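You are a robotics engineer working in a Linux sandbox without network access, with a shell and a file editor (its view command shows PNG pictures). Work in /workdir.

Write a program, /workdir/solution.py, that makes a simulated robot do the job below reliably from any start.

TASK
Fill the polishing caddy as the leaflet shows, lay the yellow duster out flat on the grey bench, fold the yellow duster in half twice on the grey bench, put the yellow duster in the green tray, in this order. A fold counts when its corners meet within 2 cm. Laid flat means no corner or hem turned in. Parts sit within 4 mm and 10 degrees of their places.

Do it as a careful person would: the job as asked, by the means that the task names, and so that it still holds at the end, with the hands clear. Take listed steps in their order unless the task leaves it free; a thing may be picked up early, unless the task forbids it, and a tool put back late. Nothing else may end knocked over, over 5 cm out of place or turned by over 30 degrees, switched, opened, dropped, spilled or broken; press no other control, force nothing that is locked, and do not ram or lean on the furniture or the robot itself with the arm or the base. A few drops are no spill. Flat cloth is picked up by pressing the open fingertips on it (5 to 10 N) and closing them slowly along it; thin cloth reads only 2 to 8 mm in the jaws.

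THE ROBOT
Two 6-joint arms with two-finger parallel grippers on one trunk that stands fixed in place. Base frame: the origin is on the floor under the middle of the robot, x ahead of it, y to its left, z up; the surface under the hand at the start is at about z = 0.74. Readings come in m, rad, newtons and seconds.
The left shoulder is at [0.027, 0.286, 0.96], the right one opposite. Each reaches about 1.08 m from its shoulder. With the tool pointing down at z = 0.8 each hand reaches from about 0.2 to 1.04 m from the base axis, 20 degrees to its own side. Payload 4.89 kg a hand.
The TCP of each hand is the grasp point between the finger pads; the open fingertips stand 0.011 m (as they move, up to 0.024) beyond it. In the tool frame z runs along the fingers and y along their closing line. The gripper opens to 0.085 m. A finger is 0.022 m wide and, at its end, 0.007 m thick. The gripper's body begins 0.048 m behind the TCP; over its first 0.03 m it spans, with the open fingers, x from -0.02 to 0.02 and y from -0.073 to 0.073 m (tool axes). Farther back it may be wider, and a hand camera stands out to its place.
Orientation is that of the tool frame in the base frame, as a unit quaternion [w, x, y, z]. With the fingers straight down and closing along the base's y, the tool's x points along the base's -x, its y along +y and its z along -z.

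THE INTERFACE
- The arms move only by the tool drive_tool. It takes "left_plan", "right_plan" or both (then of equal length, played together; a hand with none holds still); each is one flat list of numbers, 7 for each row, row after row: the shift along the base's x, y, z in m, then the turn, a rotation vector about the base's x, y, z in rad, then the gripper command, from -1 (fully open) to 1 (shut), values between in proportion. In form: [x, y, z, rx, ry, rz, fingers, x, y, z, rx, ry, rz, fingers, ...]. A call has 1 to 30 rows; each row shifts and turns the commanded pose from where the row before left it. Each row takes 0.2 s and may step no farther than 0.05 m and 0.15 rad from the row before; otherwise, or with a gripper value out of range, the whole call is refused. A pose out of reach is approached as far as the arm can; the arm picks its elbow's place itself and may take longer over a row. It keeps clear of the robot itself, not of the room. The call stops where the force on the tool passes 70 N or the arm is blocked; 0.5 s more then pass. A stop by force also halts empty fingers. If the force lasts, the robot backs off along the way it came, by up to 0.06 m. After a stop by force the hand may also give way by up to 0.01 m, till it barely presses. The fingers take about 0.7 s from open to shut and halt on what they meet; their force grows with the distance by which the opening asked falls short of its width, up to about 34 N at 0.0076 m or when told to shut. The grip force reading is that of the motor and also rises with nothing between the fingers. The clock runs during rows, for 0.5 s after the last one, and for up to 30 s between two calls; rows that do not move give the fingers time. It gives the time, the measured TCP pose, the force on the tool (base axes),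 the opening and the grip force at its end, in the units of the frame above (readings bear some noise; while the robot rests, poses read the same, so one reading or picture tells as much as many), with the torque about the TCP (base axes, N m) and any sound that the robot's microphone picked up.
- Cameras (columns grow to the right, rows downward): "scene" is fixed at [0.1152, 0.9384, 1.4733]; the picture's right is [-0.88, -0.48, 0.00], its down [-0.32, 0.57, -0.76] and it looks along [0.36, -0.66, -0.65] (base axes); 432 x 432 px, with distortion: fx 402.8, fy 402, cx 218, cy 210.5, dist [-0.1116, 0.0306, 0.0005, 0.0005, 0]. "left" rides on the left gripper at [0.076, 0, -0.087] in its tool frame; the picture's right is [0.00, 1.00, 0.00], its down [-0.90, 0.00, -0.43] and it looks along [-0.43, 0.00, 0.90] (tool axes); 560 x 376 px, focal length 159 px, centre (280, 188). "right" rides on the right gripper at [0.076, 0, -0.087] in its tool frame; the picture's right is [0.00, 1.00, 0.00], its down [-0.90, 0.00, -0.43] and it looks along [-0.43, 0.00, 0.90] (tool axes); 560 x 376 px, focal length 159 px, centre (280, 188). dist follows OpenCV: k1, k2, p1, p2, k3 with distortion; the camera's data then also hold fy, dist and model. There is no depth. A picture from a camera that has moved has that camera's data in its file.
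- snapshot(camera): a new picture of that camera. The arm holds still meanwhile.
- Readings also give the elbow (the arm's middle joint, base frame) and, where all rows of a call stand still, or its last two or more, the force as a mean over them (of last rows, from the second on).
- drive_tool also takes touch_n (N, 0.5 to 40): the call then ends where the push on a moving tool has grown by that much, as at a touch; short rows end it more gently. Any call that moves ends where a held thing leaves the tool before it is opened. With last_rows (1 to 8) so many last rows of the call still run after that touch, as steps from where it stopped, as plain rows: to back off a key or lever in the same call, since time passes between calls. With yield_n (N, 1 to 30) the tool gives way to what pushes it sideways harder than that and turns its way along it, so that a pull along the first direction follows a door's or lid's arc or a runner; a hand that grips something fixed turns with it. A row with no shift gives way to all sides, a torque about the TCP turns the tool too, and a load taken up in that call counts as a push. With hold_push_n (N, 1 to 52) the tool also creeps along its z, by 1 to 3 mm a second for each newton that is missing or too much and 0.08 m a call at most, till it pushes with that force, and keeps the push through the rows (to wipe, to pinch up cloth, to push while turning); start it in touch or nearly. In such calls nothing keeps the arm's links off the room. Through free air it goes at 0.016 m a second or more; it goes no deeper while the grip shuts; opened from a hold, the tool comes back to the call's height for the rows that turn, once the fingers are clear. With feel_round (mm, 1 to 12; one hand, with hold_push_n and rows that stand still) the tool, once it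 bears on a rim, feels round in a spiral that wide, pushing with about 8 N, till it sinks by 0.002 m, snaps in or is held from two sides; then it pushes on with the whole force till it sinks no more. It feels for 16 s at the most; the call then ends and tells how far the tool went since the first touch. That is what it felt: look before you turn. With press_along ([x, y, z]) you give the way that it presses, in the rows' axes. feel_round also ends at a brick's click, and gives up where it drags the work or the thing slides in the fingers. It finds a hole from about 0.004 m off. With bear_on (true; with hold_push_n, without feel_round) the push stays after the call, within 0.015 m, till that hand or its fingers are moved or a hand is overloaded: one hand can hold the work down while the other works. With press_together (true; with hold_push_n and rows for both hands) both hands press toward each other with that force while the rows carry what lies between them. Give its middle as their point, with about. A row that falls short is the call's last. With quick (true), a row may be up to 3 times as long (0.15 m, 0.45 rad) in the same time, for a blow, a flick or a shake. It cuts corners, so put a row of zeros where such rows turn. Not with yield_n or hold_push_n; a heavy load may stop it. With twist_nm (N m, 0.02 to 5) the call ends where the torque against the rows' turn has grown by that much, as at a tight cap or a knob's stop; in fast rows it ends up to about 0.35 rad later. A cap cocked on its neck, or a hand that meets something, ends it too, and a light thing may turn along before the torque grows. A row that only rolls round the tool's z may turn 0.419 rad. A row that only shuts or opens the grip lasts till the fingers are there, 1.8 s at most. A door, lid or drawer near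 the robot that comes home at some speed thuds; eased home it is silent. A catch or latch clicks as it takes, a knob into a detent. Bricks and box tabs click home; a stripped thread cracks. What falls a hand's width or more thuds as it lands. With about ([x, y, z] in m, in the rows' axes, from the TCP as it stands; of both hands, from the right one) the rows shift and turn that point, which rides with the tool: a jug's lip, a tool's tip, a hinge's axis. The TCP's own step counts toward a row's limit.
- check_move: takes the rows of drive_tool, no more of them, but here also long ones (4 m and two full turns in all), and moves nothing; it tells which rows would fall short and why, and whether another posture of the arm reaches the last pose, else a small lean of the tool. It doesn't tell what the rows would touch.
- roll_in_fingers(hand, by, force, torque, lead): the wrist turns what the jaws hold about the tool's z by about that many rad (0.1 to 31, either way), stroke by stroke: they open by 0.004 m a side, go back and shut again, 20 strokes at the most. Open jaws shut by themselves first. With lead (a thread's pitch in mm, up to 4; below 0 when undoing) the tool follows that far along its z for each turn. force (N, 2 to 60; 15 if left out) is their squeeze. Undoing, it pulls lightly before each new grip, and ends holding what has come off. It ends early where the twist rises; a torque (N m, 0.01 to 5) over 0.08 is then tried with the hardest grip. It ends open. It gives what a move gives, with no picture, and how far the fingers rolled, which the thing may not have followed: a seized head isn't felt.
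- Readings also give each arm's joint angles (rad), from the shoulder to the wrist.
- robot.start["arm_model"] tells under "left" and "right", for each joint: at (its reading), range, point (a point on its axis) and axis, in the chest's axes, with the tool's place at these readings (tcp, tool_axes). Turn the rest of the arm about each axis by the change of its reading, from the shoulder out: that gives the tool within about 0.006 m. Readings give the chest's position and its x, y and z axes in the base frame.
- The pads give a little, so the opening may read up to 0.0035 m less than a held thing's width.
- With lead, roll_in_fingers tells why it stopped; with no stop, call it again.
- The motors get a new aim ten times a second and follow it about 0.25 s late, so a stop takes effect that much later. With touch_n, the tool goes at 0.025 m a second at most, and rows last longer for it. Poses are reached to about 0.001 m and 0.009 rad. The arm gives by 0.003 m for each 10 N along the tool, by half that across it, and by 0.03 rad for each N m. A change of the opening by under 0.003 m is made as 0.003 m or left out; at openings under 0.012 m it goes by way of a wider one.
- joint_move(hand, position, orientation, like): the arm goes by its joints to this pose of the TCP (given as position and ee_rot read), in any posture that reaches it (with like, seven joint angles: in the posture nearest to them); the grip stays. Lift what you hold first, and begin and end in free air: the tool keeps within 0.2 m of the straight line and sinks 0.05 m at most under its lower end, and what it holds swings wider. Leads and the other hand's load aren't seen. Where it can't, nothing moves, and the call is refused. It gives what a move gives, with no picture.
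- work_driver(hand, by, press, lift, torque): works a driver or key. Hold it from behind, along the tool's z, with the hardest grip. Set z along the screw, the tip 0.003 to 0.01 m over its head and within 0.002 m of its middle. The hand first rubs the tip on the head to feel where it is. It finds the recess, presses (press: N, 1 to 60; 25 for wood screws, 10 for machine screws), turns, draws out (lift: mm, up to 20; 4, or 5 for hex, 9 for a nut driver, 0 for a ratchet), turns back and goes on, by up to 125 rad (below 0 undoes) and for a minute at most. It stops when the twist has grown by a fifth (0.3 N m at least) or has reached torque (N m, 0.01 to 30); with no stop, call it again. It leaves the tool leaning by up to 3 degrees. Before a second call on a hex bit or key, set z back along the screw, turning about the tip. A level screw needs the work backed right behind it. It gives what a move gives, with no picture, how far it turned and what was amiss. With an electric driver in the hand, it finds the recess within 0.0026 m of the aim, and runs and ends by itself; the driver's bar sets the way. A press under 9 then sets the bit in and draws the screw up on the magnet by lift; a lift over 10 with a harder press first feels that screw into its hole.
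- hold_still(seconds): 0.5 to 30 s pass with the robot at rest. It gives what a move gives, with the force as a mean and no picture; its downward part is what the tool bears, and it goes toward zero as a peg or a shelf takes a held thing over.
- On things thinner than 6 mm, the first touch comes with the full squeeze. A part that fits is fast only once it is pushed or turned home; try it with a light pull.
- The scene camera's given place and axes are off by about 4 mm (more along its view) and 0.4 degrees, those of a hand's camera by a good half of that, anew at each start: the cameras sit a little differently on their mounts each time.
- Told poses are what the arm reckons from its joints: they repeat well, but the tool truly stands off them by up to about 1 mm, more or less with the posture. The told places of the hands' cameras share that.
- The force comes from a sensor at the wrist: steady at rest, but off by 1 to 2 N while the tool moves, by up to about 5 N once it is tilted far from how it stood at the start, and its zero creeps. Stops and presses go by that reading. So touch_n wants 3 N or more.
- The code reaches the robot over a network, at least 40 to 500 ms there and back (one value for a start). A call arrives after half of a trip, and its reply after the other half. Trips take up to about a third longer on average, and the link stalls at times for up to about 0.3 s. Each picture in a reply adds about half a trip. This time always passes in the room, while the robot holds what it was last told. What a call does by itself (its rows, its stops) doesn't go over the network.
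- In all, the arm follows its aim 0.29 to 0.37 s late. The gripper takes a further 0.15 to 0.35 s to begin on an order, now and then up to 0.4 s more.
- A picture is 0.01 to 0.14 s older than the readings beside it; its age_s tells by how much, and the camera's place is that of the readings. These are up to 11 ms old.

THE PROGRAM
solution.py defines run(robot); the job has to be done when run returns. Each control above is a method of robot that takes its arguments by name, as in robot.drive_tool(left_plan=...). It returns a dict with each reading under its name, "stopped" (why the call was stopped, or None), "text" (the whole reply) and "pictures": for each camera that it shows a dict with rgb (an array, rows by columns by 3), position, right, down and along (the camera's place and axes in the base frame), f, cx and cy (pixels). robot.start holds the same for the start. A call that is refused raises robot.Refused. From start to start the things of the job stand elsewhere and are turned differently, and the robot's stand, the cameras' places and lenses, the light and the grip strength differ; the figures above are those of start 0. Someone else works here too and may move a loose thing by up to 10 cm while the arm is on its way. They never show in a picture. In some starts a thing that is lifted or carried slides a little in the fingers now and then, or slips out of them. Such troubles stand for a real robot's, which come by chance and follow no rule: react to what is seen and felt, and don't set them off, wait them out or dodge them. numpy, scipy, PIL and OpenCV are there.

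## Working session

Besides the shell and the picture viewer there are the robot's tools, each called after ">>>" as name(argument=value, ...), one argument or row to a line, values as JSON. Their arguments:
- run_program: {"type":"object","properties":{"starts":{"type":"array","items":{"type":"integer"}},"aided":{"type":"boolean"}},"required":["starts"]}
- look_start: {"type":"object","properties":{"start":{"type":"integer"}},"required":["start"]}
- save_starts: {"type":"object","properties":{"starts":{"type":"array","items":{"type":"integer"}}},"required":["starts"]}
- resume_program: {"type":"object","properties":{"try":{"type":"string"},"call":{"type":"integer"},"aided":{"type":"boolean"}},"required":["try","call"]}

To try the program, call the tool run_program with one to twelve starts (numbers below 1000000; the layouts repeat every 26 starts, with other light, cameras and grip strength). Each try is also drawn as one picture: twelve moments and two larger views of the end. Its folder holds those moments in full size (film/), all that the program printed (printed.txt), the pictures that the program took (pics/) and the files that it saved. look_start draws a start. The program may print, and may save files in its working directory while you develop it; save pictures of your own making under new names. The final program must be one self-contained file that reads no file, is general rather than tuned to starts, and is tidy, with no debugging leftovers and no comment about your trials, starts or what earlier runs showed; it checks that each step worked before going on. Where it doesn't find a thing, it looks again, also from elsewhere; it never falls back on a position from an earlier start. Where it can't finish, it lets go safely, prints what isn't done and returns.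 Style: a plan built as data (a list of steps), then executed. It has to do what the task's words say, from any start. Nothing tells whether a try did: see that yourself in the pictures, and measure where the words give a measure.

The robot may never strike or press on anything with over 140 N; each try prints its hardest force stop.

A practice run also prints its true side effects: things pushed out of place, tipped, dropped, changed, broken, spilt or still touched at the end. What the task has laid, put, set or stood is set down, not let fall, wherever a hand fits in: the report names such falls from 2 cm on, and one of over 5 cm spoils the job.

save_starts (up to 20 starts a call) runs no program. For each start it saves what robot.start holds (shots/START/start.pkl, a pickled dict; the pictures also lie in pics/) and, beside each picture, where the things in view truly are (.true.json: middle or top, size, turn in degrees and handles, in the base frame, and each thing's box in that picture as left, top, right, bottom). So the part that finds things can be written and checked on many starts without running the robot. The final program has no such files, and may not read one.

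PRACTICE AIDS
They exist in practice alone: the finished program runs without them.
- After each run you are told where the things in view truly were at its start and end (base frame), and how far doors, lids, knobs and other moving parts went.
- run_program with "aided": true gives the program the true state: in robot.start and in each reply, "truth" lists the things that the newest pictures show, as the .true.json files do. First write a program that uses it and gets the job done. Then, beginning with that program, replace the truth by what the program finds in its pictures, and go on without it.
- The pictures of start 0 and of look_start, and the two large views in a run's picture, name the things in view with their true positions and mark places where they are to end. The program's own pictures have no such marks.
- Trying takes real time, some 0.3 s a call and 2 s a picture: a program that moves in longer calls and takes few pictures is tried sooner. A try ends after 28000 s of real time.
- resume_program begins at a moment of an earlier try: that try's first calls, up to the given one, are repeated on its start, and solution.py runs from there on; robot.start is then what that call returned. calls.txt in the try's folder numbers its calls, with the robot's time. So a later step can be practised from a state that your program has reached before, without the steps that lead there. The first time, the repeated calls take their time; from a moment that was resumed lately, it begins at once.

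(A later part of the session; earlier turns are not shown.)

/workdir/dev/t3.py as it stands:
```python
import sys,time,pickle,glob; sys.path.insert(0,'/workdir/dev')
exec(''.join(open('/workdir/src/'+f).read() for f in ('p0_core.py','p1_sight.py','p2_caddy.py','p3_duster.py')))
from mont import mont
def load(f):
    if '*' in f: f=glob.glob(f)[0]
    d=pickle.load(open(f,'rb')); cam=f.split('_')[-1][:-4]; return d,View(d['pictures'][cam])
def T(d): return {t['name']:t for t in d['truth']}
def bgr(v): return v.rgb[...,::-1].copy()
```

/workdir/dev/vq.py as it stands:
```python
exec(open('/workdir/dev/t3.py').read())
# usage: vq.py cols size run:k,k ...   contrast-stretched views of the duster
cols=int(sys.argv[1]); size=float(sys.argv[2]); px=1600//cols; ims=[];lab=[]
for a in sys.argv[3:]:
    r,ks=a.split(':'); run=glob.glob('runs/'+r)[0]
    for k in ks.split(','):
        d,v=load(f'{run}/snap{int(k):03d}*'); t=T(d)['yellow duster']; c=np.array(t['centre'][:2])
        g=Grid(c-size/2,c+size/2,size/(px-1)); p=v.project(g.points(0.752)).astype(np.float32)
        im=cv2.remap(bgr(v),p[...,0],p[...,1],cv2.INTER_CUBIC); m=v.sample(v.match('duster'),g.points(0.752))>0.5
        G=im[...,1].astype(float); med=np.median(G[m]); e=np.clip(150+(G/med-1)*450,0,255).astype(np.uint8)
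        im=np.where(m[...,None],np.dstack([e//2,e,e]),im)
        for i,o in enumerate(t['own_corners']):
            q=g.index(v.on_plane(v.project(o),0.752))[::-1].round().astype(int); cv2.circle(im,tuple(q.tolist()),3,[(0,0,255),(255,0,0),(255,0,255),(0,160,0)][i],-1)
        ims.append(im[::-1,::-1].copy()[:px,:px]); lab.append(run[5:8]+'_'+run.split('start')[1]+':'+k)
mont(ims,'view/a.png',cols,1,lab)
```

>>> run_program(
  starts=[26,27,35,36,42,43,44,46,52,53,61,62],
  aided=true,
)

```text
start 26: the program ran to its end; ended at 576 s after 245 calls; force stops 0; side effects: duster is still touched; picture: runs/088_start26/film.png
truly, at the start (base frame, m): green wax tin middle [0.573, -0.024, 0.767], turned 94.0 degrees; steel wool roll middle [0.454, -0.105, 0.773], turned 47.0 degrees; red touch-up pot middle [0.496, -0.189, 0.769], turned -54.0 degrees; cream touch-up pot middle [0.58, -0.095, 0.769], turned -169.0 degrees; blue polish bottle middle [0.522, -0.119, 0.797], turned -61.0 degrees; orange oil bottle middle [0.592, -0.148, 0.795], turned -45.0 degrees; round dusting brush middle [0.56, -0.21, 0.801], turned -90.0 degrees; yellow duster middle [0.647, 0.205, 0.757], its own corners [[0.722, 0.246, 0.741], [0.747, 0.159, 0.746], [0.585, 0.23, 0.742], [0.569, 0.266, 0.741]], 26% lying open; grey bench top [0.795, 0.2, 0.74], turned -90.0 degrees; duster tray top [0.566, 0.535, 0.744], turned -76.0 degrees; caddy board middle [0.605, -0.13, 0.751], turned -90.0 degrees; polishing caddy middle [0.69, -0.13, 0.761], turned -90.0 degrees; green tray middle [0.566, 0.535, 0.751], turned -76.0 degrees
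truly, at the end (base frame, m): green wax tin middle [0.573, -0.024, 0.767], turned 94.0 degrees; steel wool roll middle [0.454, -0.105, 0.773], turned 47.0 degrees; red touch-up pot middle [0.496, -0.189, 0.769], turned -54.0 degrees; cream touch-up pot middle [0.58, -0.095, 0.769], turned -169.0 degrees; blue polish bottle middle [0.522, -0.119, 0.797], turned -61.0 degrees; orange oil bottle middle [0.592, -0.148, 0.795], turned -45.0 degrees; round dusting brush middle [0.56, -0.21, 0.801], turned -90.0 degrees; yellow duster middle [0.5, 0.208, 0.746], its own corners [[0.562, 0.028, 0.741], [0.665, 0.317, 0.741], [0.457, 0.247, 0.742], [0.484, 0.099, 0.746]], 57% lying open; grey bench top [0.795, 0.2, 0.74], turned -90.0 degrees; duster tray top [0.544, 0.549, 0.744], turned -90.0 degrees; caddy board middle [0.605, -0.13, 0.751], turned -90.0 degrees; green tray middle [0.544, 0.549, 0.751], turned -90.0 degrees; polishing caddy middle [0.69, -0.13, 0.761], turned -90.0 degrees
smooth_corners t 299 [310, 315, 317, 318]
fold_once t 338 [8, 54]
 GAP 0.05
 pinch [0.0032, 0.0032]
 ledge [4, 44] moved UL TL UR TR [[3, -32], [-2, -25], [7, 20], [-1, 7]] [0.0032, 0.0032] snap 40
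 laid [[18, 41, 0], [7, -2, 0], [17, -20, 0], [-43, -20, 0]] top 0.766 box [174, 176] [15, 13, 11, 18] snap 41 oy [393, 195]
fold_again FAILED t 374 86
fold the duster a second time: the second fold is not even
CAP dev cap
end t 576 real 1907

start 27: the program ran to its end; ended at 504 s after 225 calls; force stops 1, the hardest at 73 N; side effects: duster is still touched; picture: runs/088_start27/film.png
truly, at the start (base frame, m): green wax tin middle [0.544, -0.029, 0.767], turned 176.0 degrees; steel wool roll middle [0.498, -0.155, 0.773], turned 41.0 degrees; red touch-up pot middle [0.495, -0.223, 0.769], turned 45.0 degrees; cream touch-up pot middle [0.56, -0.245, 0.769], turned 127.0 degrees; blue polish bottle middle [0.61, -0.05, 0.797], turned -90.0 degrees; orange oil bottle middle [0.581, -0.167, 0.795], turned -157.0 degrees; round dusting brush middle [0.61, -0.21, 0.801], turned -90.0 degrees; yellow duster middle [0.641, 0.199, 0.758], its own corners [[0.705, 0.241, 0.741], [0.737, 0.153, 0.741], [0.605, 0.224, 0.758], [0.604, 0.304, 0.741]], 26% lying open; duster tray top [0.616, 0.511, 0.744], turned -101.0 degrees; caddy board middle [0.655, -0.13, 0.751], turned -90.0 degrees; polishing caddy middle [0.74, -0.13, 0.761], turned -90.0 degrees
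truly, at the end (base frame, m): green wax tin middle [0.549, -0.033, 0.767], turned 170.0 degrees; steel wool roll middle [0.498, -0.155, 0.773], turned 41.0 degrees; red touch-up pot middle [0.495, -0.223, 0.769], turned 45.0 degrees; cream touch-up pot middle [0.56, -0.245, 0.769], turned 127.0 degrees; blue polish bottle middle [0.61, -0.05, 0.797], turned -90.0 degrees; orange oil bottle middle [0.581, -0.167, 0.795], turned -157.0 degrees; round dusting brush middle [0.61, -0.21, 0.801], turned -90.0 degrees; yellow duster middle [0.531, 0.2, 0.761], its own corners [[0.525, -0.009, 0.775], [0.639, 0.195, 0.75], [0.53, 0.37, 0.741], [0.624, 0.239, 0.754]], 29% lying open; grey bench top [0.845, 0.2, 0.74], turned -90.0 degrees; duster tray top [0.595, 0.544, 0.744], turned -90.0 degrees; green tray middle [0.595, 0.544, 0.751], turned -90.0 degrees; caddy board middle [0.655, -0.13, 0.751], turned -90.0 degrees; polishing caddy middle [0.74, -0.13, 0.761], turned -90.0 degrees; caddy leaflet middle [0.89, 0.311, 0.873], turned -93.0 degrees
lay the duster flat: the other hand is in the way
lay the duster flat: stopped in row 23 (right hand): the force on the tool passed its limit at 73 N (the readings are from after the stop); the commanded pose is now the measured one
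CAP dev cap
end t 504 real 1909

start 35: the program ran to its end; ended at 592 s after 280 calls; force stops 2, the hardest at 93 N; side effects: duster tray was pushed out of place; duster is still touched; picture: runs/088_start35/film.png
truly, at the start (base frame, m): green wax tin middle [0.477, 0.015, 0.767], turned -90.0 degrees; steel wool roll middle [0.546, -0.021, 0.773], turned 90.0 degrees; red touch-up pot middle [0.454, -0.113, 0.769], turned 162.0 degrees; cream touch-up pot middle [0.484, -0.26, 0.756], turned -180.0 degrees; blue polish bottle middle [0.564, 0.042, 0.797], turned 67.0 degrees; orange oil bottle middle [0.476, -0.056, 0.795], turned 110.0 degrees; round dusting brush middle [0.56, -0.16, 0.801], turned -90.0 degrees; yellow duster middle [0.622, 0.275, 0.761], its own corners [[0.677, 0.325, 0.741], [0.721, 0.236, 0.741], [0.62, 0.3, 0.795], [0.588, 0.359, 0.76]], 20% lying open; grey bench top [0.795, 0.25, 0.74], turned -90.0 degrees; duster tray top [0.56, 0.468, 0.744], turned -83.0 degrees; polishing caddy middle [0.69, -0.08, 0.761], turned -90.0 degrees; caddy board middle [0.605, -0.08, 0.751], turned -90.0 degrees; caddy leaflet middle [0.859, 0.32, 0.873], turned -87.0 degrees; green tray middle [0.56, 0.468, 0.751], turned -83.0 degrees
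truly, at the end (base frame, m): green wax tin middle [0.416, 0.0, 0.762], turned -99.0 degrees; steel wool roll middle [0.555, -0.043, 0.773], turned 102.0 degrees; red touch-up pot middle [0.454, -0.113, 0.769], turned 162.0 degrees; cream touch-up pot middle [0.484, -0.26, 0.756], turned -180.0 degrees; blue polish bottle middle [0.494, -0.023, 0.768], turned 118.0 degrees; orange oil bottle middle [0.499, -0.121, 0.763], turned 15.0 degrees; round dusting brush middle [0.56, -0.16, 0.801], turned -90.0 degrees; yellow duster middle [0.531, 0.334, 0.783], its own corners [[0.553, 0.44, 0.89], [0.52, 0.4, 0.741], [0.522, 0.14, 0.741], [0.535, 0.362, 0.748]], 28% lying open; grey bench top [0.795, 0.25, 0.74], turned -90.0 degrees; duster tray top [0.545, 0.596, 0.744], turned -90.0 degrees; green tray middle [0.545, 0.596, 0.751], turned -90.0 degrees; caddy board middle [0.605, -0.08, 0.751], turned -90.0 degrees; polishing caddy middle [0.69, -0.08, 0.761], turned -90.0 degrees; caddy leaflet middle [0.859, 0.32, 0.873], turned -87.0 degrees
smooth_corners t 282 [309, 314, 315, 318]
fold_once t 316 [3, 10]
 GAP 0.0725
 pinch [0.004, 0.004]
 ledge [2, 3] moved UL TL UR TR [[1, -35], [3, -35], [2, 34], [1, 35]] [0.004, 0.004] snap 42
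 laid [[18, 10, -4], [14, 8, -3], [-15, -12, -1], [-18, -6, 8]] top 0.762 box [189, 166] [19, 15, 23, 23] snap 43 oy [395, 241]
fold_again FAILED t 350 41
fold the duster a second time: the second fold is not even
lay the duster flat: stopped in row 21 (right hand): the force on the tool passed its limit at 93 N (the readings are from after the stop); the commanded pose is now the measured one
CAP dev cap
end t 592 real 1924

start 36: the program ran to its end; ended at 641 s after 264 calls; force stops 0; side effects: duster tray was pushed out of place; picture: runs/088_start36/film.png
truly, at the start (base frame, m): green wax tin middle [0.482, 0.089, 0.765], turned 102.0 degrees; steel wool roll middle [0.552, -0.037, 0.773], turned -155.0 degrees; red touch-up pot middle [0.642, -0.16, 0.769], turned 169.0 degrees; cream touch-up pot middle [0.553, -0.145, 0.769], turned -126.0 degrees; blue polish bottle middle [0.61, 0.05, 0.797], turned -90.0 degrees; orange oil bottle middle [0.637, -0.008, 0.795], turned 125.0 degrees; round dusting brush middle [0.61, -0.11, 0.801], turned -90.0 degrees; yellow duster middle [0.667, 0.32, 0.763], its own corners [[0.718, 0.352, 0.741], [0.752, 0.27, 0.741], [0.701, 0.326, 0.791], [0.64, 0.415, 0.757]], 20% lying open; grey bench top [0.845, 0.3, 0.74], turned -90.0 degrees; duster tray top [0.64, 0.504, 0.744], turned -85.0 degrees; caddy board middle [0.655, -0.03, 0.751], turned -90.0 degrees; polishing caddy middle [0.74, -0.03, 0.761], turned -90.0 degrees; green tray middle [0.64, 0.504, 0.751], turned -85.0 degrees; caddy leaflet middle [0.937, 0.364, 0.873], turned -105.0 degrees
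truly, at the end (base frame, m): green wax tin middle [0.466, 0.085, 0.763], turned 105.0 degrees; steel wool roll middle [0.552, -0.037, 0.773], turned -155.0 degrees; red touch-up pot middle [0.642, -0.16, 0.769], turned 169.0 degrees; cream touch-up pot middle [0.553, -0.145, 0.769], turned -126.0 degrees; blue polish bottle middle [0.61, 0.05, 0.797], turned -90.0 degrees; orange oil bottle middle [0.637, -0.008, 0.795], turned 125.0 degrees; round dusting brush middle [0.61, -0.11, 0.801], turned -90.0 degrees; yellow duster middle [0.533, 0.291, 0.73], its own corners [[0.436, 0.135, 0.662], [0.436, 0.447, 0.662], [0.68, 0.447, 0.742], [0.68, 0.141, 0.741]], 77% lying open; grey bench top [0.845, 0.3, 0.74], turned -90.0 degrees; duster tray top [0.594, 0.646, 0.744], turned -90.0 degrees; green tray middle [0.594, 0.646, 0.751], turned -90.0 degrees; caddy board middle [0.655, -0.03, 0.751], turned -90.0 degrees; polishing caddy middle [0.74, -0.03, 0.761], turned -90.0 degrees
smooth_corners t 318 [313, 313, 318, 319]
fold_once t 359 [3, 4]
 GAP 0.05
 pinch [0.0048, 0.0048]
 ledge [3, 2] moved UL TL UR TR [[-3, -16], [-2, -16], [-6, 19], [-6, 18]] [0.0048, 0.0048] snap 40
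 laid [[2, 6, -2], [-4, -2, -1], [2, 1, 2], [2, -6, 0]] top 0.757 box [158, 166] [3, 7, 3, 4] snap 41 oy [444, 293]
fold_again t 398 12
check_tray t 432 8
put_in_tray t 432 8
more: dev: once more
CAP dev cap
end t 641 real 1968

start 42: the program ran to its end; ended at 544 s after 255 calls; force stops 0; side effects: duster tray was pushed out of place; duster is still touched; picture: runs/088_start42/film.png
truly, at the start (base frame, m): green wax tin middle [0.471, 0.091, 0.767], turned -177.0 degrees; steel wool roll middle [0.497, -0.016, 0.773], turned -36.0 degrees; red touch-up pot middle [0.459, -0.133, 0.769], turned -87.0 degrees; cream touch-up pot middle [0.509, -0.163, 0.769], turned 168.0 degrees; blue polish bottle middle [0.569, 0.072, 0.797], turned 171.0 degrees; orange oil bottle middle [0.559, -0.051, 0.795], turned -52.0 degrees; round dusting brush middle [0.56, -0.11, 0.801], turned -90.0 degrees; yellow duster middle [0.649, 0.302, 0.761], its own corners [[0.713, 0.331, 0.741], [0.734, 0.245, 0.747], [0.611, 0.335, 0.788], [0.653, 0.406, 0.741]], 19% lying open; grey bench top [0.795, 0.3, 0.74], turned -90.0 degrees; duster tray top [0.607, 0.524, 0.744], turned -92.0 degrees; caddy leaflet middle [0.896, 0.388, 0.873], turned -103.0 degrees; green tray middle [0.607, 0.524, 0.751], turned -92.0 degrees; caddy board middle [0.605, -0.03, 0.751], turned -90.0 degrees; polishing caddy middle [0.69, -0.03, 0.761], turned -90.0 degrees
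truly, at the end (base frame, m): green wax tin middle [0.475, 0.083, 0.767], turned -176.0 degrees; steel wool roll middle [0.497, -0.016, 0.773], turned -36.0 degrees; red touch-up pot middle [0.459, -0.133, 0.769], turned -87.0 degrees; cream touch-up pot middle [0.509, -0.163, 0.769], turned 168.0 degrees; blue polish bottle middle [0.569, 0.072, 0.797], turned 171.0 degrees; orange oil bottle middle [0.559, -0.051, 0.795], turned -52.0 degrees; round dusting brush middle [0.56, -0.11, 0.801], turned -90.0 degrees; yellow duster middle [0.57, 0.429, 0.762], its own corners [[0.581, 0.332, 0.741], [0.536, 0.273, 0.746], [0.521, 0.482, 0.741], [0.484, 0.509, 0.761]], 24% lying open; grey bench top [0.795, 0.3, 0.74], turned -90.0 degrees; duster tray top [0.544, 0.65, 0.744], turned -90.0 degrees; green tray middle [0.544, 0.65, 0.751], turned -90.0 degrees; caddy board middle [0.605, -0.03, 0.751], turned -90.0 degrees; caddy leaflet middle [0.896, 0.388, 0.873], turned -103.0 degrees; polishing caddy middle [0.69, -0.03, 0.761], turned -90.0 degrees
smooth_corners t 267 [312, 314, 317, 318]
fold_once t 303 [2, 3]
 GAP 0.0725
 pinch [0.0036, 0.0055]
 ledge [2, 0] moved UL TL UR TR [[1, -33], [1, -33], [-7, 24], [-3, 31]] [0.0036, 0.0055] snap 40
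 laid [[5, 16, 0], [-10, -6, -2], [-4, -14, -1], [7, 3, 3]] top 0.768 box [161, 172] [3, 12, 9, 12] snap 41 oy [394, 296]
fold_again FAILED t 337 31
fold the duster a second time: the second fold is not even
CAP dev cap
end t 544 real 1904

start 43: the program ran to its end; ended at 648 s after 312 calls; force stops 0; side effects: duster tray was pushed out of place; picture: runs/088_start43/film.png
truly, at the start (base frame, m): green wax tin middle [0.496, -0.04, 0.767], turned -74.0 degrees; steel wool roll middle [0.558, -0.286, 0.769], turned -97.0 degrees; red touch-up pot middle [0.626, -0.315, 0.756], turned 176.0 degrees; cream touch-up pot middle [0.441, -0.131, 0.769], turned 114.0 degrees; blue polish bottle middle [0.581, -0.047, 0.797], turned 28.0 degrees; orange oil bottle middle [0.502, -0.173, 0.795], turned 118.0 degrees; round dusting brush middle [0.56, -0.21, 0.801], turned -90.0 degrees; yellow duster middle [0.619, 0.231, 0.757], its own corners [[0.668, 0.274, 0.741], [0.73, 0.233, 0.746], [0.525, 0.215, 0.741], [0.516, 0.26, 0.741]], 23% lying open; grey bench top [0.795, 0.2, 0.74], turned -90.0 degrees; duster tray top [0.536, 0.459, 0.744], turned -95.0 degrees; caddy board middle [0.605, -0.13, 0.751], turned -90.0 degrees; polishing caddy middle [0.69, -0.13, 0.761], turned -90.0 degrees; caddy leaflet middle [0.855, 0.271, 0.873], turned -96.0 degrees
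truly, at the end (base frame, m): green wax tin middle [0.496, -0.04, 0.767], turned -74.0 degrees; steel wool roll middle [0.558, -0.286, 0.769], turned -97.0 degrees; red touch-up pot middle [0.626, -0.315, 0.756], turned 176.0 degrees; cream touch-up pot middle [0.441, -0.131, 0.769], turned 114.0 degrees; blue polish bottle middle [0.581, -0.047, 0.797], turned 28.0 degrees; orange oil bottle middle [0.502, -0.173, 0.795], turned 118.0 degrees; round dusting brush middle [0.56, -0.21, 0.801], turned -90.0 degrees; yellow duster middle [0.534, 0.195, 0.743], its own corners [[0.605, 0.357, 0.741], [0.607, 0.042, 0.741], [0.607, 0.034, 0.744], [0.608, 0.35, 0.744]], 52% lying open; grey bench top [0.795, 0.2, 0.74], turned -90.0 degrees; duster tray top [0.545, 0.55, 0.744], turned -90.0 degrees; green tray middle [0.545, 0.55, 0.751], turned -90.0 degrees; caddy board middle [0.605, -0.13, 0.751], turned -90.0 degrees; polishing caddy middle [0.69, -0.13, 0.761], turned -90.0 degrees; teal painting t-shirt middle [0.801, 0.787, 0.771], its own corners (two of the hem, then the upper outer ends) [[0.767, 0.774, 0.747], [0.794, 0.77, 0.741], [0.859, 0.702, 0.741], [0.773, 0.889, 0.741]], the middle of its top edge [0.845, 0.805, 0.742], 21% lying open; caddy leaflet middle [0.855, 0.271, 0.873], turned -96.0 degrees
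smooth_corners t 264 [313, 313, 317, 318]
fold_once t 299 [3, 4]
 GAP 0.05
 pinch [0.0024, 0.002]
 ledge [3, 2] moved UL TL UR TR [[-9, -20], [-7, -19], [-12, 17], [-14, 14]] [0.0024, 0.002] snap 40
 laid [[32, 5, 0], [-29, 33, 0], [39, 2, 0], [-41, -41, 0]] top 0.773 box [178, 201] [6, 36, 34, 46] snap 41 oy [395, 195]
fold_again FAILED t 331 91
fold the duster a second time: the second fold is not even
smooth_corners t 596 [312, 312, 315, 318]
fold_once FAILED t 630 [8, 9]
fold the duster once: the first fold is not even
CAP dev cap
end t 648 real 2019

start 44: the program ran to its end; ended at 517 s after 245 calls; force stops 0; side effects: duster tray was pushed out of place; duster is still touched; picture: runs/088_start44/film.png
truly, at the start (base frame, m): green wax tin middle [0.477, -0.035, 0.767], turned -90.0 degrees; steel wool roll middle [0.491, -0.166, 0.773], turned 174.0 degrees; red touch-up pot middle [0.578, -0.263, 0.769], turned 111.0 degrees; cream touch-up pot middle [0.452, -0.253, 0.769], turned -31.0 degrees; blue polish bottle middle [0.574, -0.077, 0.797], turned -126.0 degrees; orange oil bottle middle [0.495, -0.101, 0.795], turned 71.0 degrees; round dusting brush middle [0.56, -0.21, 0.801], turned -90.0 degrees; yellow duster middle [0.574, 0.238, 0.763], its own corners [[0.611, 0.283, 0.741], [0.676, 0.243, 0.741], [0.542, 0.253, 0.802], [0.534, 0.31, 0.752]], 18% lying open; grey bench top [0.795, 0.2, 0.74], turned -90.0 degrees; duster tray top [0.573, 0.428, 0.744], turned -87.0 degrees; caddy leaflet middle [0.939, 0.12, 0.873], turned -79.0 degrees; polishing caddy middle [0.69, -0.13, 0.761], turned -90.0 degrees; caddy board middle [0.605, -0.13, 0.751], turned -90.0 degrees; green tray middle [0.573, 0.428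, 0.751], turned -87.0 degrees
truly, at the end (base frame, m): green wax tin middle [0.477, -0.035, 0.767], turned -90.0 degrees; steel wool roll middle [0.491, -0.166, 0.773], turned 174.0 degrees; red touch-up pot middle [0.578, -0.263, 0.769], turned 111.0 degrees; cream touch-up pot middle [0.452, -0.253, 0.769], turned -31.0 degrees; blue polish bottle middle [0.574, -0.077, 0.797], turned -126.0 degrees; orange oil bottle middle [0.495, -0.101, 0.795], turned 71.0 degrees; round dusting brush middle [0.56, -0.21, 0.801], turned -90.0 degrees; yellow duster middle [0.482, 0.206, 0.75], its own corners [[0.52, 0.225, 0.741], [0.472, 0.082, 0.741], [0.468, 0.303, 0.746], [0.588, 0.332, 0.741]], 41% lying open; grey bench top [0.795, 0.2, 0.74], turned -90.0 degrees; duster tray top [0.544, 0.553, 0.744], turned -90.0 degrees; caddy board middle [0.605, -0.13, 0.751], turned -90.0 degrees; green tray middle [0.544, 0.553, 0.751], turned -90.0 degrees; polishing caddy middle [0.69, -0.13, 0.761], turned -90.0 degrees
smooth_corners t 269 [312, 315, 316, 318]
fold_once t 305 [3, 4]
 GAP 0.05
 pinch [0.004, 0.0044]
 ledge [2, 2] moved UL TL UR TR [[-5, -16], [-4, -16], [-12, 20], [-12, 20]] [0.004, 0.0044] snap 40
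 laid [[1, 11, -2], [-4, -3, -2], [1, -1, 2], [1, -6, 0]] top 0.756 box [160, 168] [5, 9, 4, 6] snap 41 oy [394, 198]
fold_again t 339 17
check_tray t 367 11
put_in_tray t 367 11
more: dev: once more
CAP dev cap
end t 517 real 1950

start 46: the program ran to its end; ended at 513 s after 222 calls; force stops 0; side effects: duster tray was pushed out of place; duster is still touched; picture: runs/088_start46/film.png
truly, at the start (base frame, m): green wax tin middle [0.476, 0.087, 0.764], turned -35.0 degrees; steel wool roll middle [0.527, -0.013, 0.773], turned -90.0 degrees; red touch-up pot middle [0.631, -0.062, 0.769], turned 151.0 degrees; cream touch-up pot middle [0.601, -0.206, 0.756], turned 2.0 degrees; blue polish bottle middle [0.593, 0.073, 0.797], turned -6.0 degrees; orange oil bottle middle [0.595, 0.01, 0.795], turned -36.0 degrees; round dusting brush middle [0.61, -0.11, 0.801], turned -90.0 degrees; yellow duster middle [0.698, 0.341, 0.763], its own corners [[0.754, 0.353, 0.741], [0.776, 0.279, 0.742], [0.68, 0.374, 0.799], [0.729, 0.434, 0.741]], 19% lying open; grey bench top [0.845, 0.3, 0.74], turned -90.0 degrees; duster tray top [0.633, 0.603, 0.744], turned -75.0 degrees; caddy leaflet middle [0.957, 0.347, 0.873], turned -98.0 degrees; caddy board middle [0.655, -0.03, 0.751], turned -90.0 degrees; polishing caddy middle [0.74, -0.03, 0.761], turned -90.0 degrees; green tray middle [0.633, 0.603, 0.751], turned -75.0 degrees
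truly, at the end (base frame, m): green wax tin middle [0.476, 0.087, 0.764], turned -35.0 degrees; steel wool roll middle [0.527, -0.013, 0.773], turned -90.0 degrees; red touch-up pot middle [0.631, -0.062, 0.769], turned 151.0 degrees; cream touch-up pot middle [0.601, -0.206, 0.756], turned 2.0 degrees; blue polish bottle middle [0.593, 0.073, 0.797], turned -5.0 degrees; orange oil bottle middle [0.595, 0.01, 0.795], turned -35.0 degrees; round dusting brush middle [0.61, -0.11, 0.801], turned -90.0 degrees; yellow duster middle [0.582, 0.373, 0.774], its own corners [[0.593, 0.207, 0.742], [0.604, 0.425, 0.741], [0.633, 0.521, 0.807], [0.602, 0.246, 0.759]], 24% lying open; grey bench top [0.845, 0.3, 0.74], turned -90.0 degrees; duster tray top [0.594, 0.652, 0.744], turned -90.0 degrees; green tray middle [0.594, 0.652, 0.751], turned -90.0 degrees; caddy board middle [0.655, -0.03, 0.751], turned -90.0 degrees; polishing caddy middle [0.74, -0.03, 0.761], turned -90.0 degrees; caddy leaflet middle [0.957, 0.347, 0.873], turned -98.0 degrees
CAP dev cap
end t 513 real 1945

start 52: the program ran to its end; ended at 530 s after 233 calls; force stops 0; side effects: duster is still touched; picture: runs/088_start52/film.png
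truly, at the start (base frame, m): green wax tin middle [0.573, -0.024, 0.767], turned 94.0 degrees; steel wool roll middle [0.454, -0.105, 0.773], turned 47.0 degrees; red touch-up pot middle [0.496, -0.189, 0.769], turned -54.0 degrees; cream touch-up pot middle [0.58, -0.095, 0.769], turned -169.0 degrees; blue polish bottle middle [0.522, -0.119, 0.797], turned -61.0 degrees; orange oil bottle middle [0.592, -0.148, 0.795], turned -45.0 degrees; round dusting brush middle [0.56, -0.21, 0.801], turned -90.0 degrees; yellow duster middle [0.647, 0.205, 0.757], its own corners [[0.722, 0.246, 0.741], [0.747, 0.159, 0.746], [0.585, 0.23, 0.742], [0.57, 0.266, 0.741]], 26% lying open; grey bench top [0.795, 0.2, 0.74], turned -90.0 degrees; duster tray top [0.566, 0.535, 0.744], turned -76.0 degrees; caddy board middle [0.605, -0.13, 0.751], turned -90.0 degrees; caddy leaflet middle [0.952, 0.099, 0.873], turned -87.0 degrees; polishing caddy middle [0.69, -0.13, 0.761], turned -90.0 degrees
truly, at the end (base frame, m): green wax tin middle [0.573, -0.024, 0.767], turned 94.0 degrees; steel wool roll middle [0.454, -0.105, 0.773], turned 47.0 degrees; red touch-up pot middle [0.496, -0.189, 0.769], turned -54.0 degrees; cream touch-up pot middle [0.58, -0.095, 0.769], turned -169.0 degrees; blue polish bottle middle [0.522, -0.119, 0.797], turned -61.0 degrees; orange oil bottle middle [0.592, -0.148, 0.795], turned -45.0 degrees; round dusting brush middle [0.56, -0.21, 0.801], turned -90.0 degrees; yellow duster middle [0.5, 0.197, 0.748], its own corners [[0.467, 0.033, 0.756], [0.586, 0.055, 0.741], [0.575, 0.364, 0.75], [0.478, 0.331, 0.742]], 53% lying open; grey bench top [0.795, 0.2, 0.74], turned -90.0 degrees; duster tray top [0.545, 0.547, 0.744], turned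 -90.0 degrees; caddy board middle [0.605, -0.13, 0.751], turned -90.0 degrees; green tray middle [0.545, 0.547, 0.751], turned -90.0 degrees; polishing caddy middle [0.69, -0.13, 0.761], turned -90.0 degrees; caddy leaflet middle [0.952, 0.099, 0.873], turned -87.0 degrees
CAP dev cap
end t 530 real 1959

start 53: the program ran to its end; ended at 414 s after 213 calls; force stops 0; side effects: duster on the floor; picture: runs/088_start53/film.png
truly, at the start (base frame, m): green wax tin middle [0.544, -0.029, 0.767], turned 176.0 degrees; steel wool roll middle [0.498, -0.155, 0.773], turned 41.0 degrees; red touch-up pot middle [0.495, -0.223, 0.769], turned 45.0 degrees; cream touch-up pot middle [0.56, -0.245, 0.769], turned 127.0 degrees; blue polish bottle middle [0.61, -0.05, 0.797], turned -90.0 degrees; orange oil bottle middle [0.581, -0.167, 0.795], turned -157.0 degrees; round dusting brush middle [0.61, -0.21, 0.801], turned -90.0 degrees; yellow duster middle [0.641, 0.199, 0.758], its own corners [[0.705, 0.241, 0.741], [0.737, 0.153, 0.741], [0.605, 0.224, 0.758], [0.604, 0.304, 0.741]], 26% lying open; grey bench top [0.845, 0.2, 0.74], turned -90.0 degrees; duster tray top [0.616, 0.511, 0.744], turned -101.0 degrees; caddy board middle [0.655, -0.13, 0.751], turned -90.0 degrees; polishing caddy middle [0.74, -0.13, 0.761], turned -90.0 degrees; caddy leaflet middle [0.89, 0.311, 0.873], turned -93.0 degrees; green tray middle [0.616, 0.511, 0.751], turned -101.0 degrees
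truly, at the end (base frame, m): green wax tin middle [0.544, -0.029, 0.767], turned 176.0 degrees; steel wool roll middle [0.498, -0.155, 0.773], turned 41.0 degrees; red touch-up pot middle [0.495, -0.223, 0.769], turned 45.0 degrees; cream touch-up pot middle [0.56, -0.245, 0.769], turned 127.0 degrees; blue polish bottle middle [0.61, -0.05, 0.797], turned -90.0 degrees; orange oil bottle middle [0.581, -0.167, 0.795], turned -157.0 degrees; round dusting brush middle [0.61, -0.21, 0.801], turned -90.0 degrees; yellow duster middle [0.421, 0.034, 0.02], its own corners [[0.409, 0.124, 0.011], [0.494, -0.046, 0.001], [0.368, 0.143, 0.008], [0.307, 0.13, 0.014]], 24% lying open; duster tray top [0.616, 0.513, 0.744], turned -100.0 degrees; caddy board middle [0.655, -0.13, 0.751], turned -90.0 degrees; green tray middle [0.616, 0.513, 0.751], turned -100.0 degrees; polishing caddy middle [0.74, -0.13, 0.761], turned -90.0 degrees
lay the duster flat: the duster was not found
lay the duster flat: the duster was not found
lay the duster flat: the duster was not found
lay the duster flat: the duster was not found
lay the duster flat: the duster was not found
lay the duster flat: the duster was not found
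lay the duster flat: the duster was not found
Not done: lay the duster flat; smooth the duster's corners; fold the duster once; fold the duster a second time; put the duster in the tray; more; check the duster in the tray.
end t 414 real 761

start 61: the program ran to its end; ended at 583 s after 252 calls; force stops 0; side effects: duster tray was pushed out of place; duster is still touched; picture: runs/088_start61/film.png
truly, at the start (base frame, m): green wax tin middle [0.477, 0.015, 0.767], turned -90.0 degrees; steel wool roll middle [0.546, -0.021, 0.773], turned 90.0 degrees; red touch-up pot middle [0.454, -0.113, 0.769], turned 162.0 degrees; cream touch-up pot middle [0.484, -0.26, 0.756], turned -180.0 degrees; blue polish bottle middle [0.564, 0.042, 0.797], turned 67.0 degrees; orange oil bottle middle [0.476, -0.056, 0.795], turned 110.0 degrees; round dusting brush middle [0.56, -0.16, 0.801], turned -90.0 degrees; yellow duster middle [0.622, 0.275, 0.761], its own corners [[0.677, 0.326, 0.741], [0.721, 0.237, 0.741], [0.62, 0.3, 0.795], [0.588, 0.359, 0.76]], 20% lying open; grey bench top [0.795, 0.25, 0.74], turned -90.0 degrees; duster tray top [0.56, 0.468, 0.744], turned -83.0 degrees; caddy leaflet middle [0.859, 0.32, 0.873], turned -87.0 degrees; polishing caddy middle [0.69, -0.08, 0.761], turned -90.0 degrees; caddy board middle [0.605, -0.08, 0.751], turned -90.0 degrees; green tray middle [0.56, 0.468, 0.751], turned -83.0 degrees
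truly, at the end (base frame, m): green wax tin middle [0.477, 0.015, 0.767], turned -90.0 degrees; steel wool roll middle [0.546, -0.021, 0.773], turned 90.0 degrees; red touch-up pot middle [0.454, -0.113, 0.769], turned 162.0 degrees; cream touch-up pot middle [0.484, -0.26, 0.756], turned -180.0 degrees; blue polish bottle middle [0.564, 0.042, 0.797], turned 67.0 degrees; orange oil bottle middle [0.476, -0.056, 0.795], turned 110.0 degrees; round dusting brush middle [0.56, -0.16, 0.801], turned -90.0 degrees; yellow duster middle [0.464, 0.278, 0.75], its own corners [[0.456, 0.061, 0.748], [0.575, 0.262, 0.744], [0.443, 0.391, 0.75], [0.432, 0.283, 0.741]], 33% lying open; grey bench top [0.795, 0.25, 0.74], turned -90.0 degrees; duster tray top [0.544, 0.598, 0.744], turned -90.0 degrees; caddy board middle [0.605, -0.08, 0.751], turned -90.0 degrees; polishing caddy middle [0.69, -0.08, 0.761], turned -90.0 degrees; caddy leaflet middle [0.859, 0.32, 0.873], turned -87.0 degrees
smooth_corners t 308 [311, 312, 315, 317]
fold_once t 346 [4, 5]
 GAP 0.0725
 pinch [0.0049, 0.004]
 ledge [3, 2] moved UL TL UR TR [[0, -34], [1, -33], [2, 33], [2, 32]] [0.0049, 0.004] snap 42
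 laid [[11, 12, -2], [6, 10, 0], [2, 1, 3], [-20, -21, -2]] top 0.758 box [168, 179] [4, 8, 18, 23] snap 43 oy [394, 243]
fold_again FAILED t 384 45
fold the duster a second time: the second fold is not even
CAP dev cap
end t 583 real 1915

start 62: the program ran to its end; ended at 588 s after 256 calls; force stops 0; side effects: duster tray was pushed out of place; duster is still touched; picture: runs/088_start62/film.png
truly, at the start (base frame, m): green wax tin middle [0.482, 0.089, 0.765], turned 102.0 degrees; steel wool roll middle [0.552, -0.037, 0.773], turned -155.0 degrees; red touch-up pot middle [0.642, -0.16, 0.769], turned 169.0 degrees; cream touch-up pot middle [0.553, -0.145, 0.769], turned -126.0 degrees; blue polish bottle middle [0.61, 0.05, 0.797], turned -90.0 degrees; orange oil bottle middle [0.637, -0.008, 0.795], turned 125.0 degrees; round dusting brush middle [0.61, -0.11, 0.801], turned -90.0 degrees; yellow duster middle [0.667, 0.32, 0.763], its own corners [[0.718, 0.352, 0.741], [0.752, 0.27, 0.741], [0.701, 0.326, 0.791], [0.64, 0.415, 0.757]], 20% lying open; grey bench top [0.845, 0.3, 0.74], turned -90.0 degrees; duster tray top [0.64, 0.504, 0.744], turned -85.0 degrees; caddy board middle [0.655, -0.03, 0.751], turned -90.0 degrees; caddy leaflet middle [0.937, 0.364, 0.873], turned -105.0 degrees; green tray middle [0.64, 0.504, 0.751], turned -85.0 degrees; polishing caddy middle [0.74, -0.03, 0.761], turned -90.0 degrees
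truly, at the end (base frame, m): green wax tin middle [0.469, 0.085, 0.763], turned 105.0 degrees; steel wool roll middle [0.552, -0.037, 0.773], turned -155.0 degrees; red touch-up pot middle [0.642, -0.16, 0.769], turned 169.0 degrees; cream touch-up pot middle [0.553, -0.145, 0.769], turned -126.0 degrees; blue polish bottle middle [0.61, 0.05, 0.797], turned -90.0 degrees; orange oil bottle middle [0.637, -0.008, 0.795], turned 125.0 degrees; round dusting brush middle [0.61, -0.11, 0.801], turned -90.0 degrees; yellow duster middle [0.559, 0.309, 0.747], its own corners [[0.619, 0.221, 0.742], [0.621, 0.238, 0.741], [0.583, 0.202, 0.741], [0.618, 0.221, 0.741]], 26% lying open; grey bench top [0.845, 0.3, 0.74], turned -90.0 degrees; duster tray top [0.594, 0.648, 0.744], turned -90.0 degrees; green tray middle [0.594, 0.648, 0.751], turned -90.0 degrees; caddy board middle [0.655, -0.03, 0.751], turned -90.0 degrees; polishing caddy middle [0.74, -0.03, 0.761], turned -90.0 degrees; caddy leaflet middle [0.937, 0.364, 0.873], turned -105.0 degrees
smooth_corners t 468 [309, 313, 313, 313]
fold_once t 506 [4, 11]
 GAP 0.0725
 pinch [0.004, 0.0056]
 ledge [3, 0] moved UL TL UR TR [[7, -37], [9, -45], [-1, 31], [1, 31]] [0.004, 0.0056] snap 54
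 laid [[-22, -23, -1], [7, 19, 0], [7, 2, 2], [8, 3, 1]] top 0.763 box [160, 182] [4, 16, 17, 23] snap 55 oy [444, 295]
fold_again FAILED t 542 51
fold the duster a second time: the second fold is not even
CAP dev cap
end t 588 real 1918
```

```bash
cd /workdir; for s in 27 35; do f=$(find runs/088_start$s -name log.txt); grep -B3 -A1 "passed its limit" $f | cut -c1-330 | tail -8; echo; done; f=$(find runs/088_start53 -name log.txt); grep -n -v "^#.*drive_tool" $f | cut -c1-260 | awk '/not found/{exit} {a[NR]=$0} END{for(i=NR-22;i<NR;i++)print a[i]}'; echo; for s in 26 43; do f=$(find runs/088_start$s -name log.txt); grep -A22 "> fold_once" $f | grep -v "^#.*drive_tool" | grep -E "< (outline|pinch)|snap" | cut -c1-240; done; grep -h "= fold_once\|= smooth" $(find runs/088_start26 -name log.txt)
```

```text
   > spread
#223 t=494.5 real=1859 drive_tool {'left_plan': 28, 'right_plan': 28} left:p=[0.6448, 0.3272, 1.09] F=[-0.4, -0.8, -0.8] gap=0.0021 gf=39.6 right:p=[0.6455, 0.0533, 1.0893] F=[-0.4, 1.1, 0.1] gap=0.0024 gf=39.8
#224 t=498.3 real=1877 drive_tool {'left_plan': 2, 'right_plan': 2, 'touch_n': 3.5} left:p=[0.6445, 0.3934, 1.0893] F=[-0.3, -3.0, -1.3] gap=0.0021 gf=39.4 right:p=[0.645, -0.0123, 1.0903] F=[-0.7, 3.5, -0.1] gap=0.0024 gf=39.9 STOP stopped in row 2 (right hand): the force on the tool changed by as much as was asked; the command
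#225 t=503.8 real=1909 drive_tool {'left_plan': 23, 'right_plan': 23} left:p=[0.5054, 0.3886, 0.7781] F=[0.0, -1.1, -0.7] gap=0.0021 gf=39.7 right:p=[0.5059, -0.0016, 0.8037] F=[-0.1, 2.6, -0.1] gap=0.0024 gf=39.7 STOP stopped in row 23 (right hand): the force on the tool passed its limit at 73 N (the readings are from after th 
   !! spread  stopped in row 23 (right hand): the force on the tool passed its limit at 73 N (the readings are from after the stop); the commanded pose is now the measured one
   !! lay_flat  stopped in row 23 (right hand): the force on the tool passed its limit at 73 N (the readings are from after the stop); the commanded pose is now the measured one

#236 t=496.2 real=1580 drive_tool {'left_plan': 15, 'right_plan': 15} left:p=[0.5951, 0.3896, 1.0895] F=[0.0, 0.0, -1.8] gap=0.0024 gf=21.4 right:p=[0.5947, 0.0933, 1.09] F=[-0.5, 0.5, 0.5] gap=0.0024 gf=21.7
#237 t=499.8 real=1596 drive_tool {'left_plan': 2, 'right_plan': 2, 'touch_n': 3.5} left:p=[0.5946, 0.4529, 1.0899] F=[0.0, -2.3, -1.1] gap=0.0024 gf=21.5 right:p=[0.5945, 0.0301, 1.0896] F=[-0.2, 3.2, 1.3] gap=0.0024 gf=21.4 STOP stopped in row 2 (left hand): the force on the tool changed by as much as was asked; the commanded 
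#238 t=504.5 real=1622 drive_tool {'left_plan': 23, 'right_plan': 23} left:p=[0.5123, 0.4492, 0.8408] F=[-0.6, 0.1, -1.3] gap=0.0024 gf=22.1 right:p=[0.5139, 0.0375, 0.8695] F=[0.3, 1.4, 0.4] gap=0.0024 gf=22.0 STOP stopped in row 21 (right hand): the force on the tool passed its limit at 93 N (the readings are from after th TEX
   !! spread  stopped in row 21 (right hand): the force on the tool passed its limit at 93 N (the readings are from after the stop); the commanded pose is now the measured one
   !! lay_flat  stopped in row 21 (right hand): the force on the tool passed its limit at 93 N (the readings are from after the stop); the commanded pose is now the measured one
   > let_go
#239 t=509.4 real=1650 drive_tool {'left_plan': 21, 'right_plan': 21} left:p=[0.5393, 0.447, 0.815] F=[0.3, 0.2, -0.8] gap=0.0024 gf=21.6 right:p=[0.5461, 0.0407, 0.8466] F=[0.1, 1.6, 1.7] gap=0.0024 gf=21.4 STOP stopped in row 21 (right hand): the force on the tool passed its limit at 89 N (the readings are from after th TEXT s
#240 t=511.0 real=1656 drive_tool {'left_plan': 2, 'right_plan': 2} left:p=[0.5397, 0.4463, 0.8152] F=[-0.1, 1.1, -0.7] gap=0.0403 gf=0.1 right:p=[0.5456, 0.04, 0.8466] F=[0.0, 0.2, 1.3] gap=0.0403 gf=0.0 TEXT stops so far: 2, the hardest at 93 N

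121:   > outline_in
122:   < outline_in box [0.4836, 0.0741] 0.0 [0.074, 0.1018] share 0.042 gaps [51, 0, 2, 0] hem False broad False
123:   < outline box [0.4836, 0.0741] 0.0 [0.074, 0.1018] share 0.042 gaps [51, 0, 2, 0] hem False broad False
124:   > take_tips
125:   > outline
127:#79 t= real=468 snapshot {'camera': 'left'}  snap026 open=0.15 top=0.767 own=[[0.464, 0.186, 0.62], [0.455, -0.02, 0.437], [0.458, 0.198, 0.574], [0.521, 0.021, 0.741]]
128:   > outline_in
129:   < outline_in box [0.484, 0.0721] 0.0 [0.0749, 0.0996] share 0.042 gaps [50, 0, 2, 0] hem False broad False
130:   < outline box [0.484, 0.0721] 0.0 [0.0749, 0.0996] share 0.042 gaps [50, 0, 2, 0] hem False broad False
131:   !! take_tips  the other hand is in the way
132:   > outline
134:#81 t= real=473 snapshot {'camera': 'left'}  snap027 open=0.15 top=0.767 own=[[0.464, 0.186, 0.62], [0.45, -0.024, 0.437], [0.46, 0.197, 0.573], [0.521, 0.021, 0.741]]
135:   > outline_in
136:   < outline_in box [0.484, 0.0707] 0.0 [0.0748, 0.099] share 0.042 gaps [49, 0, 3, 0] hem False broad False
137:   < outline box [0.484, 0.0707] 0.0 [0.0748, 0.099] share 0.042 gaps [49, 0, 3, 0] hem False broad False
142:   > outline
144:#87 t= real=488 snapshot {'camera': 'left'}  snap028 open=0.24 top=0.08 own=[[0.409, 0.124, 0.011], [0.494, -0.046, 0.001], [0.368, 0.143, 0.008], [0.307, 0.13, 0.014]]
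145:   > outline_in
147:#89 t= real=492 snapshot {'camera': 'left'}  snap029 open=0.24 top=0.08 own=[[0.409, 0.124, 0.011], [0.494, -0.046, 0.001], [0.368, 0.143, 0.008], [0.307, 0.13, 0.014]]
148:   > outline_in
150:#91 t= real=497 snapshot {'camera': 'left'}  snap030 open=0.24 top=0.08 own=[[0.409, 0.124, 0.011], [0.494, -0.046, 0.001], [0.368, 0.143, 0.008], [0.307, 0.13, 0.014]]
151:   > outline_in

#137 t= real=797 snapshot {'camera': 'left'}  snap037 open=1.0 top=0.746 own=[[0.407, 0.353, 0.742], [0.725, 0.347, 0.745], [0.726, 0.037, 0.741], [0.409, 0.038, 0.741]]
   < outline_in box [0.5653, 0.1965] 0.002 [0.3216, 0.3164] share 0.978 gaps [10, 4, 6, 4] hem True broad True
   < outline box [0.5653, 0.1965] 0.002 [0.3216, 0.3164] share 0.978 gaps [10, 4, 6, 4] hem True broad True
   < pinch True 0.0024 0.0024
#149 t= real=896 snapshot {'camera': 'left'}  snap038 open=0.51 top=0.761 own=[[0.606, 0.34, 0.741], [0.61, 0.345, 0.745], [0.609, 0.029, 0.744], [0.565, 0.061, 0.741]]
#136 t= real=683 snapshot {'camera': 'left'}  snap037 open=1.0 top=0.749 own=[[0.412, 0.035, 0.741], [0.409, 0.348, 0.742], [0.727, 0.354, 0.741], [0.729, 0.041, 0.741]]
   < outline_in box [0.5679, 0.1941] 0.011 [0.32, 0.318] share 0.985 gaps [3, 6, 5, 7] hem True broad True
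   < outline box [0.5679, 0.1941] 0.011 [0.32, 0.318] share 0.985 gaps [3, 6, 5, 7] hem True broad True
   < pinch True 0.0024 0.0024
#148 t= real=788 snapshot {'camera': 'left'}  snap038 open=0.53 top=0.747 own=[[0.611, 0.038, 0.741], [0.607, 0.353, 0.741], [0.61, 0.355, 0.742], [0.613, 0.04, 0.742]]
#289 t= real=1885 snapshot {'camera': 'left'}  snap068 open=1.0 top=0.748 own=[[0.41, 0.354, 0.741], [0.411, 0.042, 0.741], [0.729, 0.04, 0.742], [0.725, 0.352, 0.742]]
   < outline_in box [0.5689, 0.1958] -0.005 [0.3205, 0.3184] share 0.982 gaps [9, 4, 7, 6] hem True broad True
   < outline box [0.5689, 0.1958] -0.005 [0.3205, 0.3184] share 0.982 gaps [9, 4, 7, 6] hem True broad True
   < pinch True 0.0024 0.0024
#301 t= real=1993 snapshot {'camera': 'left'}  snap069 open=0.52 top=0.761 own=[[0.605, 0.357, 0.741], [0.607, 0.042, 0.741], [0.607, 0.034, 0.744], [0.608, 0.35, 0.744]]
   = smooth_corners 1.0 0.746 [310, 315, 317, 318, 442, 449] [[-160, 159, 0], [158, 153, 3], [159, -157, -1], [-158, -156, -1]]
   = fold_once 0.51 0.761 [8, 54, 282, 288, 311, 316] [[9, 146, -2], [13, 151, 2], [12, -165, 1], [-32, -133, -2]]
```

```bash
cd /workdir; python dev/vq.py 4 400 '088_start26:37,38' '088_start43:38,41' '088_start36:41' '088_start44:41' '088_start61:43' '088_start42:41' 2>&1 | tail -3; for s in 26 35 36 42 43 44 61 62; do f=$(find runs/088_start$s -name log.txt); grep -B2 -E "(= fold_once|!! fold_once)" $f | grep "< outline box" | cut -c1-130; done; for s in 26 35 36 43 44 46 52 53 61; do grep -B2 -E "(= fold_once|!! fold_once)" $(find runs/087_start$s -name log.txt) | grep "< outline box" | cut -c1-130; done
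```

```text
  ret = ret.dtype.type(ret / rcount)
/workdir/dev/vq.py:10: RuntimeWarning: invalid value encountered in cast
  G=im[...,1].astype(float); med=np.median(G[m]); e=np.clip(150+(G/med-1)*450,0,255).astype(np.uint8)
   < outline box [0.5314, 0.1907] -0.0 [0.162, 0.3256] share 0.489 gaps [10, 3, 10, 6] hem False broad True
   < outline box [0.5346, 0.242] -0.012 [0.1609, 0.322] share 0.495 gaps [6, 6, 4, 8] hem False broad True
   < outline box [0.5816, 0.2933] -0.003 [0.1596, 0.3205] share 0.492 gaps [5, 6, 2, 5] hem False broad True
   < outline box [0.5363, 0.2953] -0.027 [0.1618, 0.3202] share 0.494 gaps [7, 4, 3, 6] hem False broad True
   < outline box [0.5331, 0.1957] 0.004 [0.1607, 0.3203] share 0.494 gaps [5, 5, 3, 7] hem False broad True
   < outline box [0.5303, 0.1937] 0.0 [0.162, 0.3248] share 0.496 gaps [7, 10, 16, 8] hem False broad True
   < outline box [0.5324, 0.198] -0.003 [0.1617, 0.3196] share 0.493 gaps [7, 4, 3, 6] hem False broad True
   < outline box [0.5325, 0.2434] -0.014 [0.1614, 0.3212] share 0.496 gaps [5, 4, 4, 7] hem False broad True
   < outline box [0.5835, 0.2944] -0.002 [0.1618, 0.3219] share 0.493 gaps [8, 3, 7, 9] hem False broad True
   < outline box [0.5309, 0.1949] 0.003 [0.1604, 0.3238] share 0.493 gaps [5, 8, 5, 6] hem False broad True
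   < outline box [0.5336, 0.2415] -0.007 [0.1607, 0.322] share 0.498 gaps [4, 4, 3, 7] hem False broad True
   < outline box [0.5831, 0.293] -0.004 [0.1602, 0.3189] share 0.491 gaps [6, 5, 2, 6] hem False broad True
   < outline box [0.5321, 0.1937] -0.008 [0.161, 0.3261] share 0.499 gaps [5, 8, 4, 12] hem False broad True
   < outline box [0.5324, 0.1974] 0.0 [0.16, 0.32] share 0.495 gaps [4, 5, 4, 4] hem False broad True
   < outline box [0.5832, 0.2948] 0.007 [0.1618, 0.3196] share 0.495 gaps [7, 4, 2, 6] hem False broad True
   < outline box [0.5328, 0.1934] 0.0 [0.159, 0.3218] share 0.494 gaps [5, 5, 4, 5] hem False broad True
   < outline box [0.5816, 0.1961] 0.01 [0.1609, 0.3214] share 0.493 gaps [5, 6, 3, 6] hem False broad True
   < outline box [0.5307, 0.2413] -0.007 [0.1607, 0.3215] share 0.497 gaps [4, 4, 2, 7] hem False broad True
```

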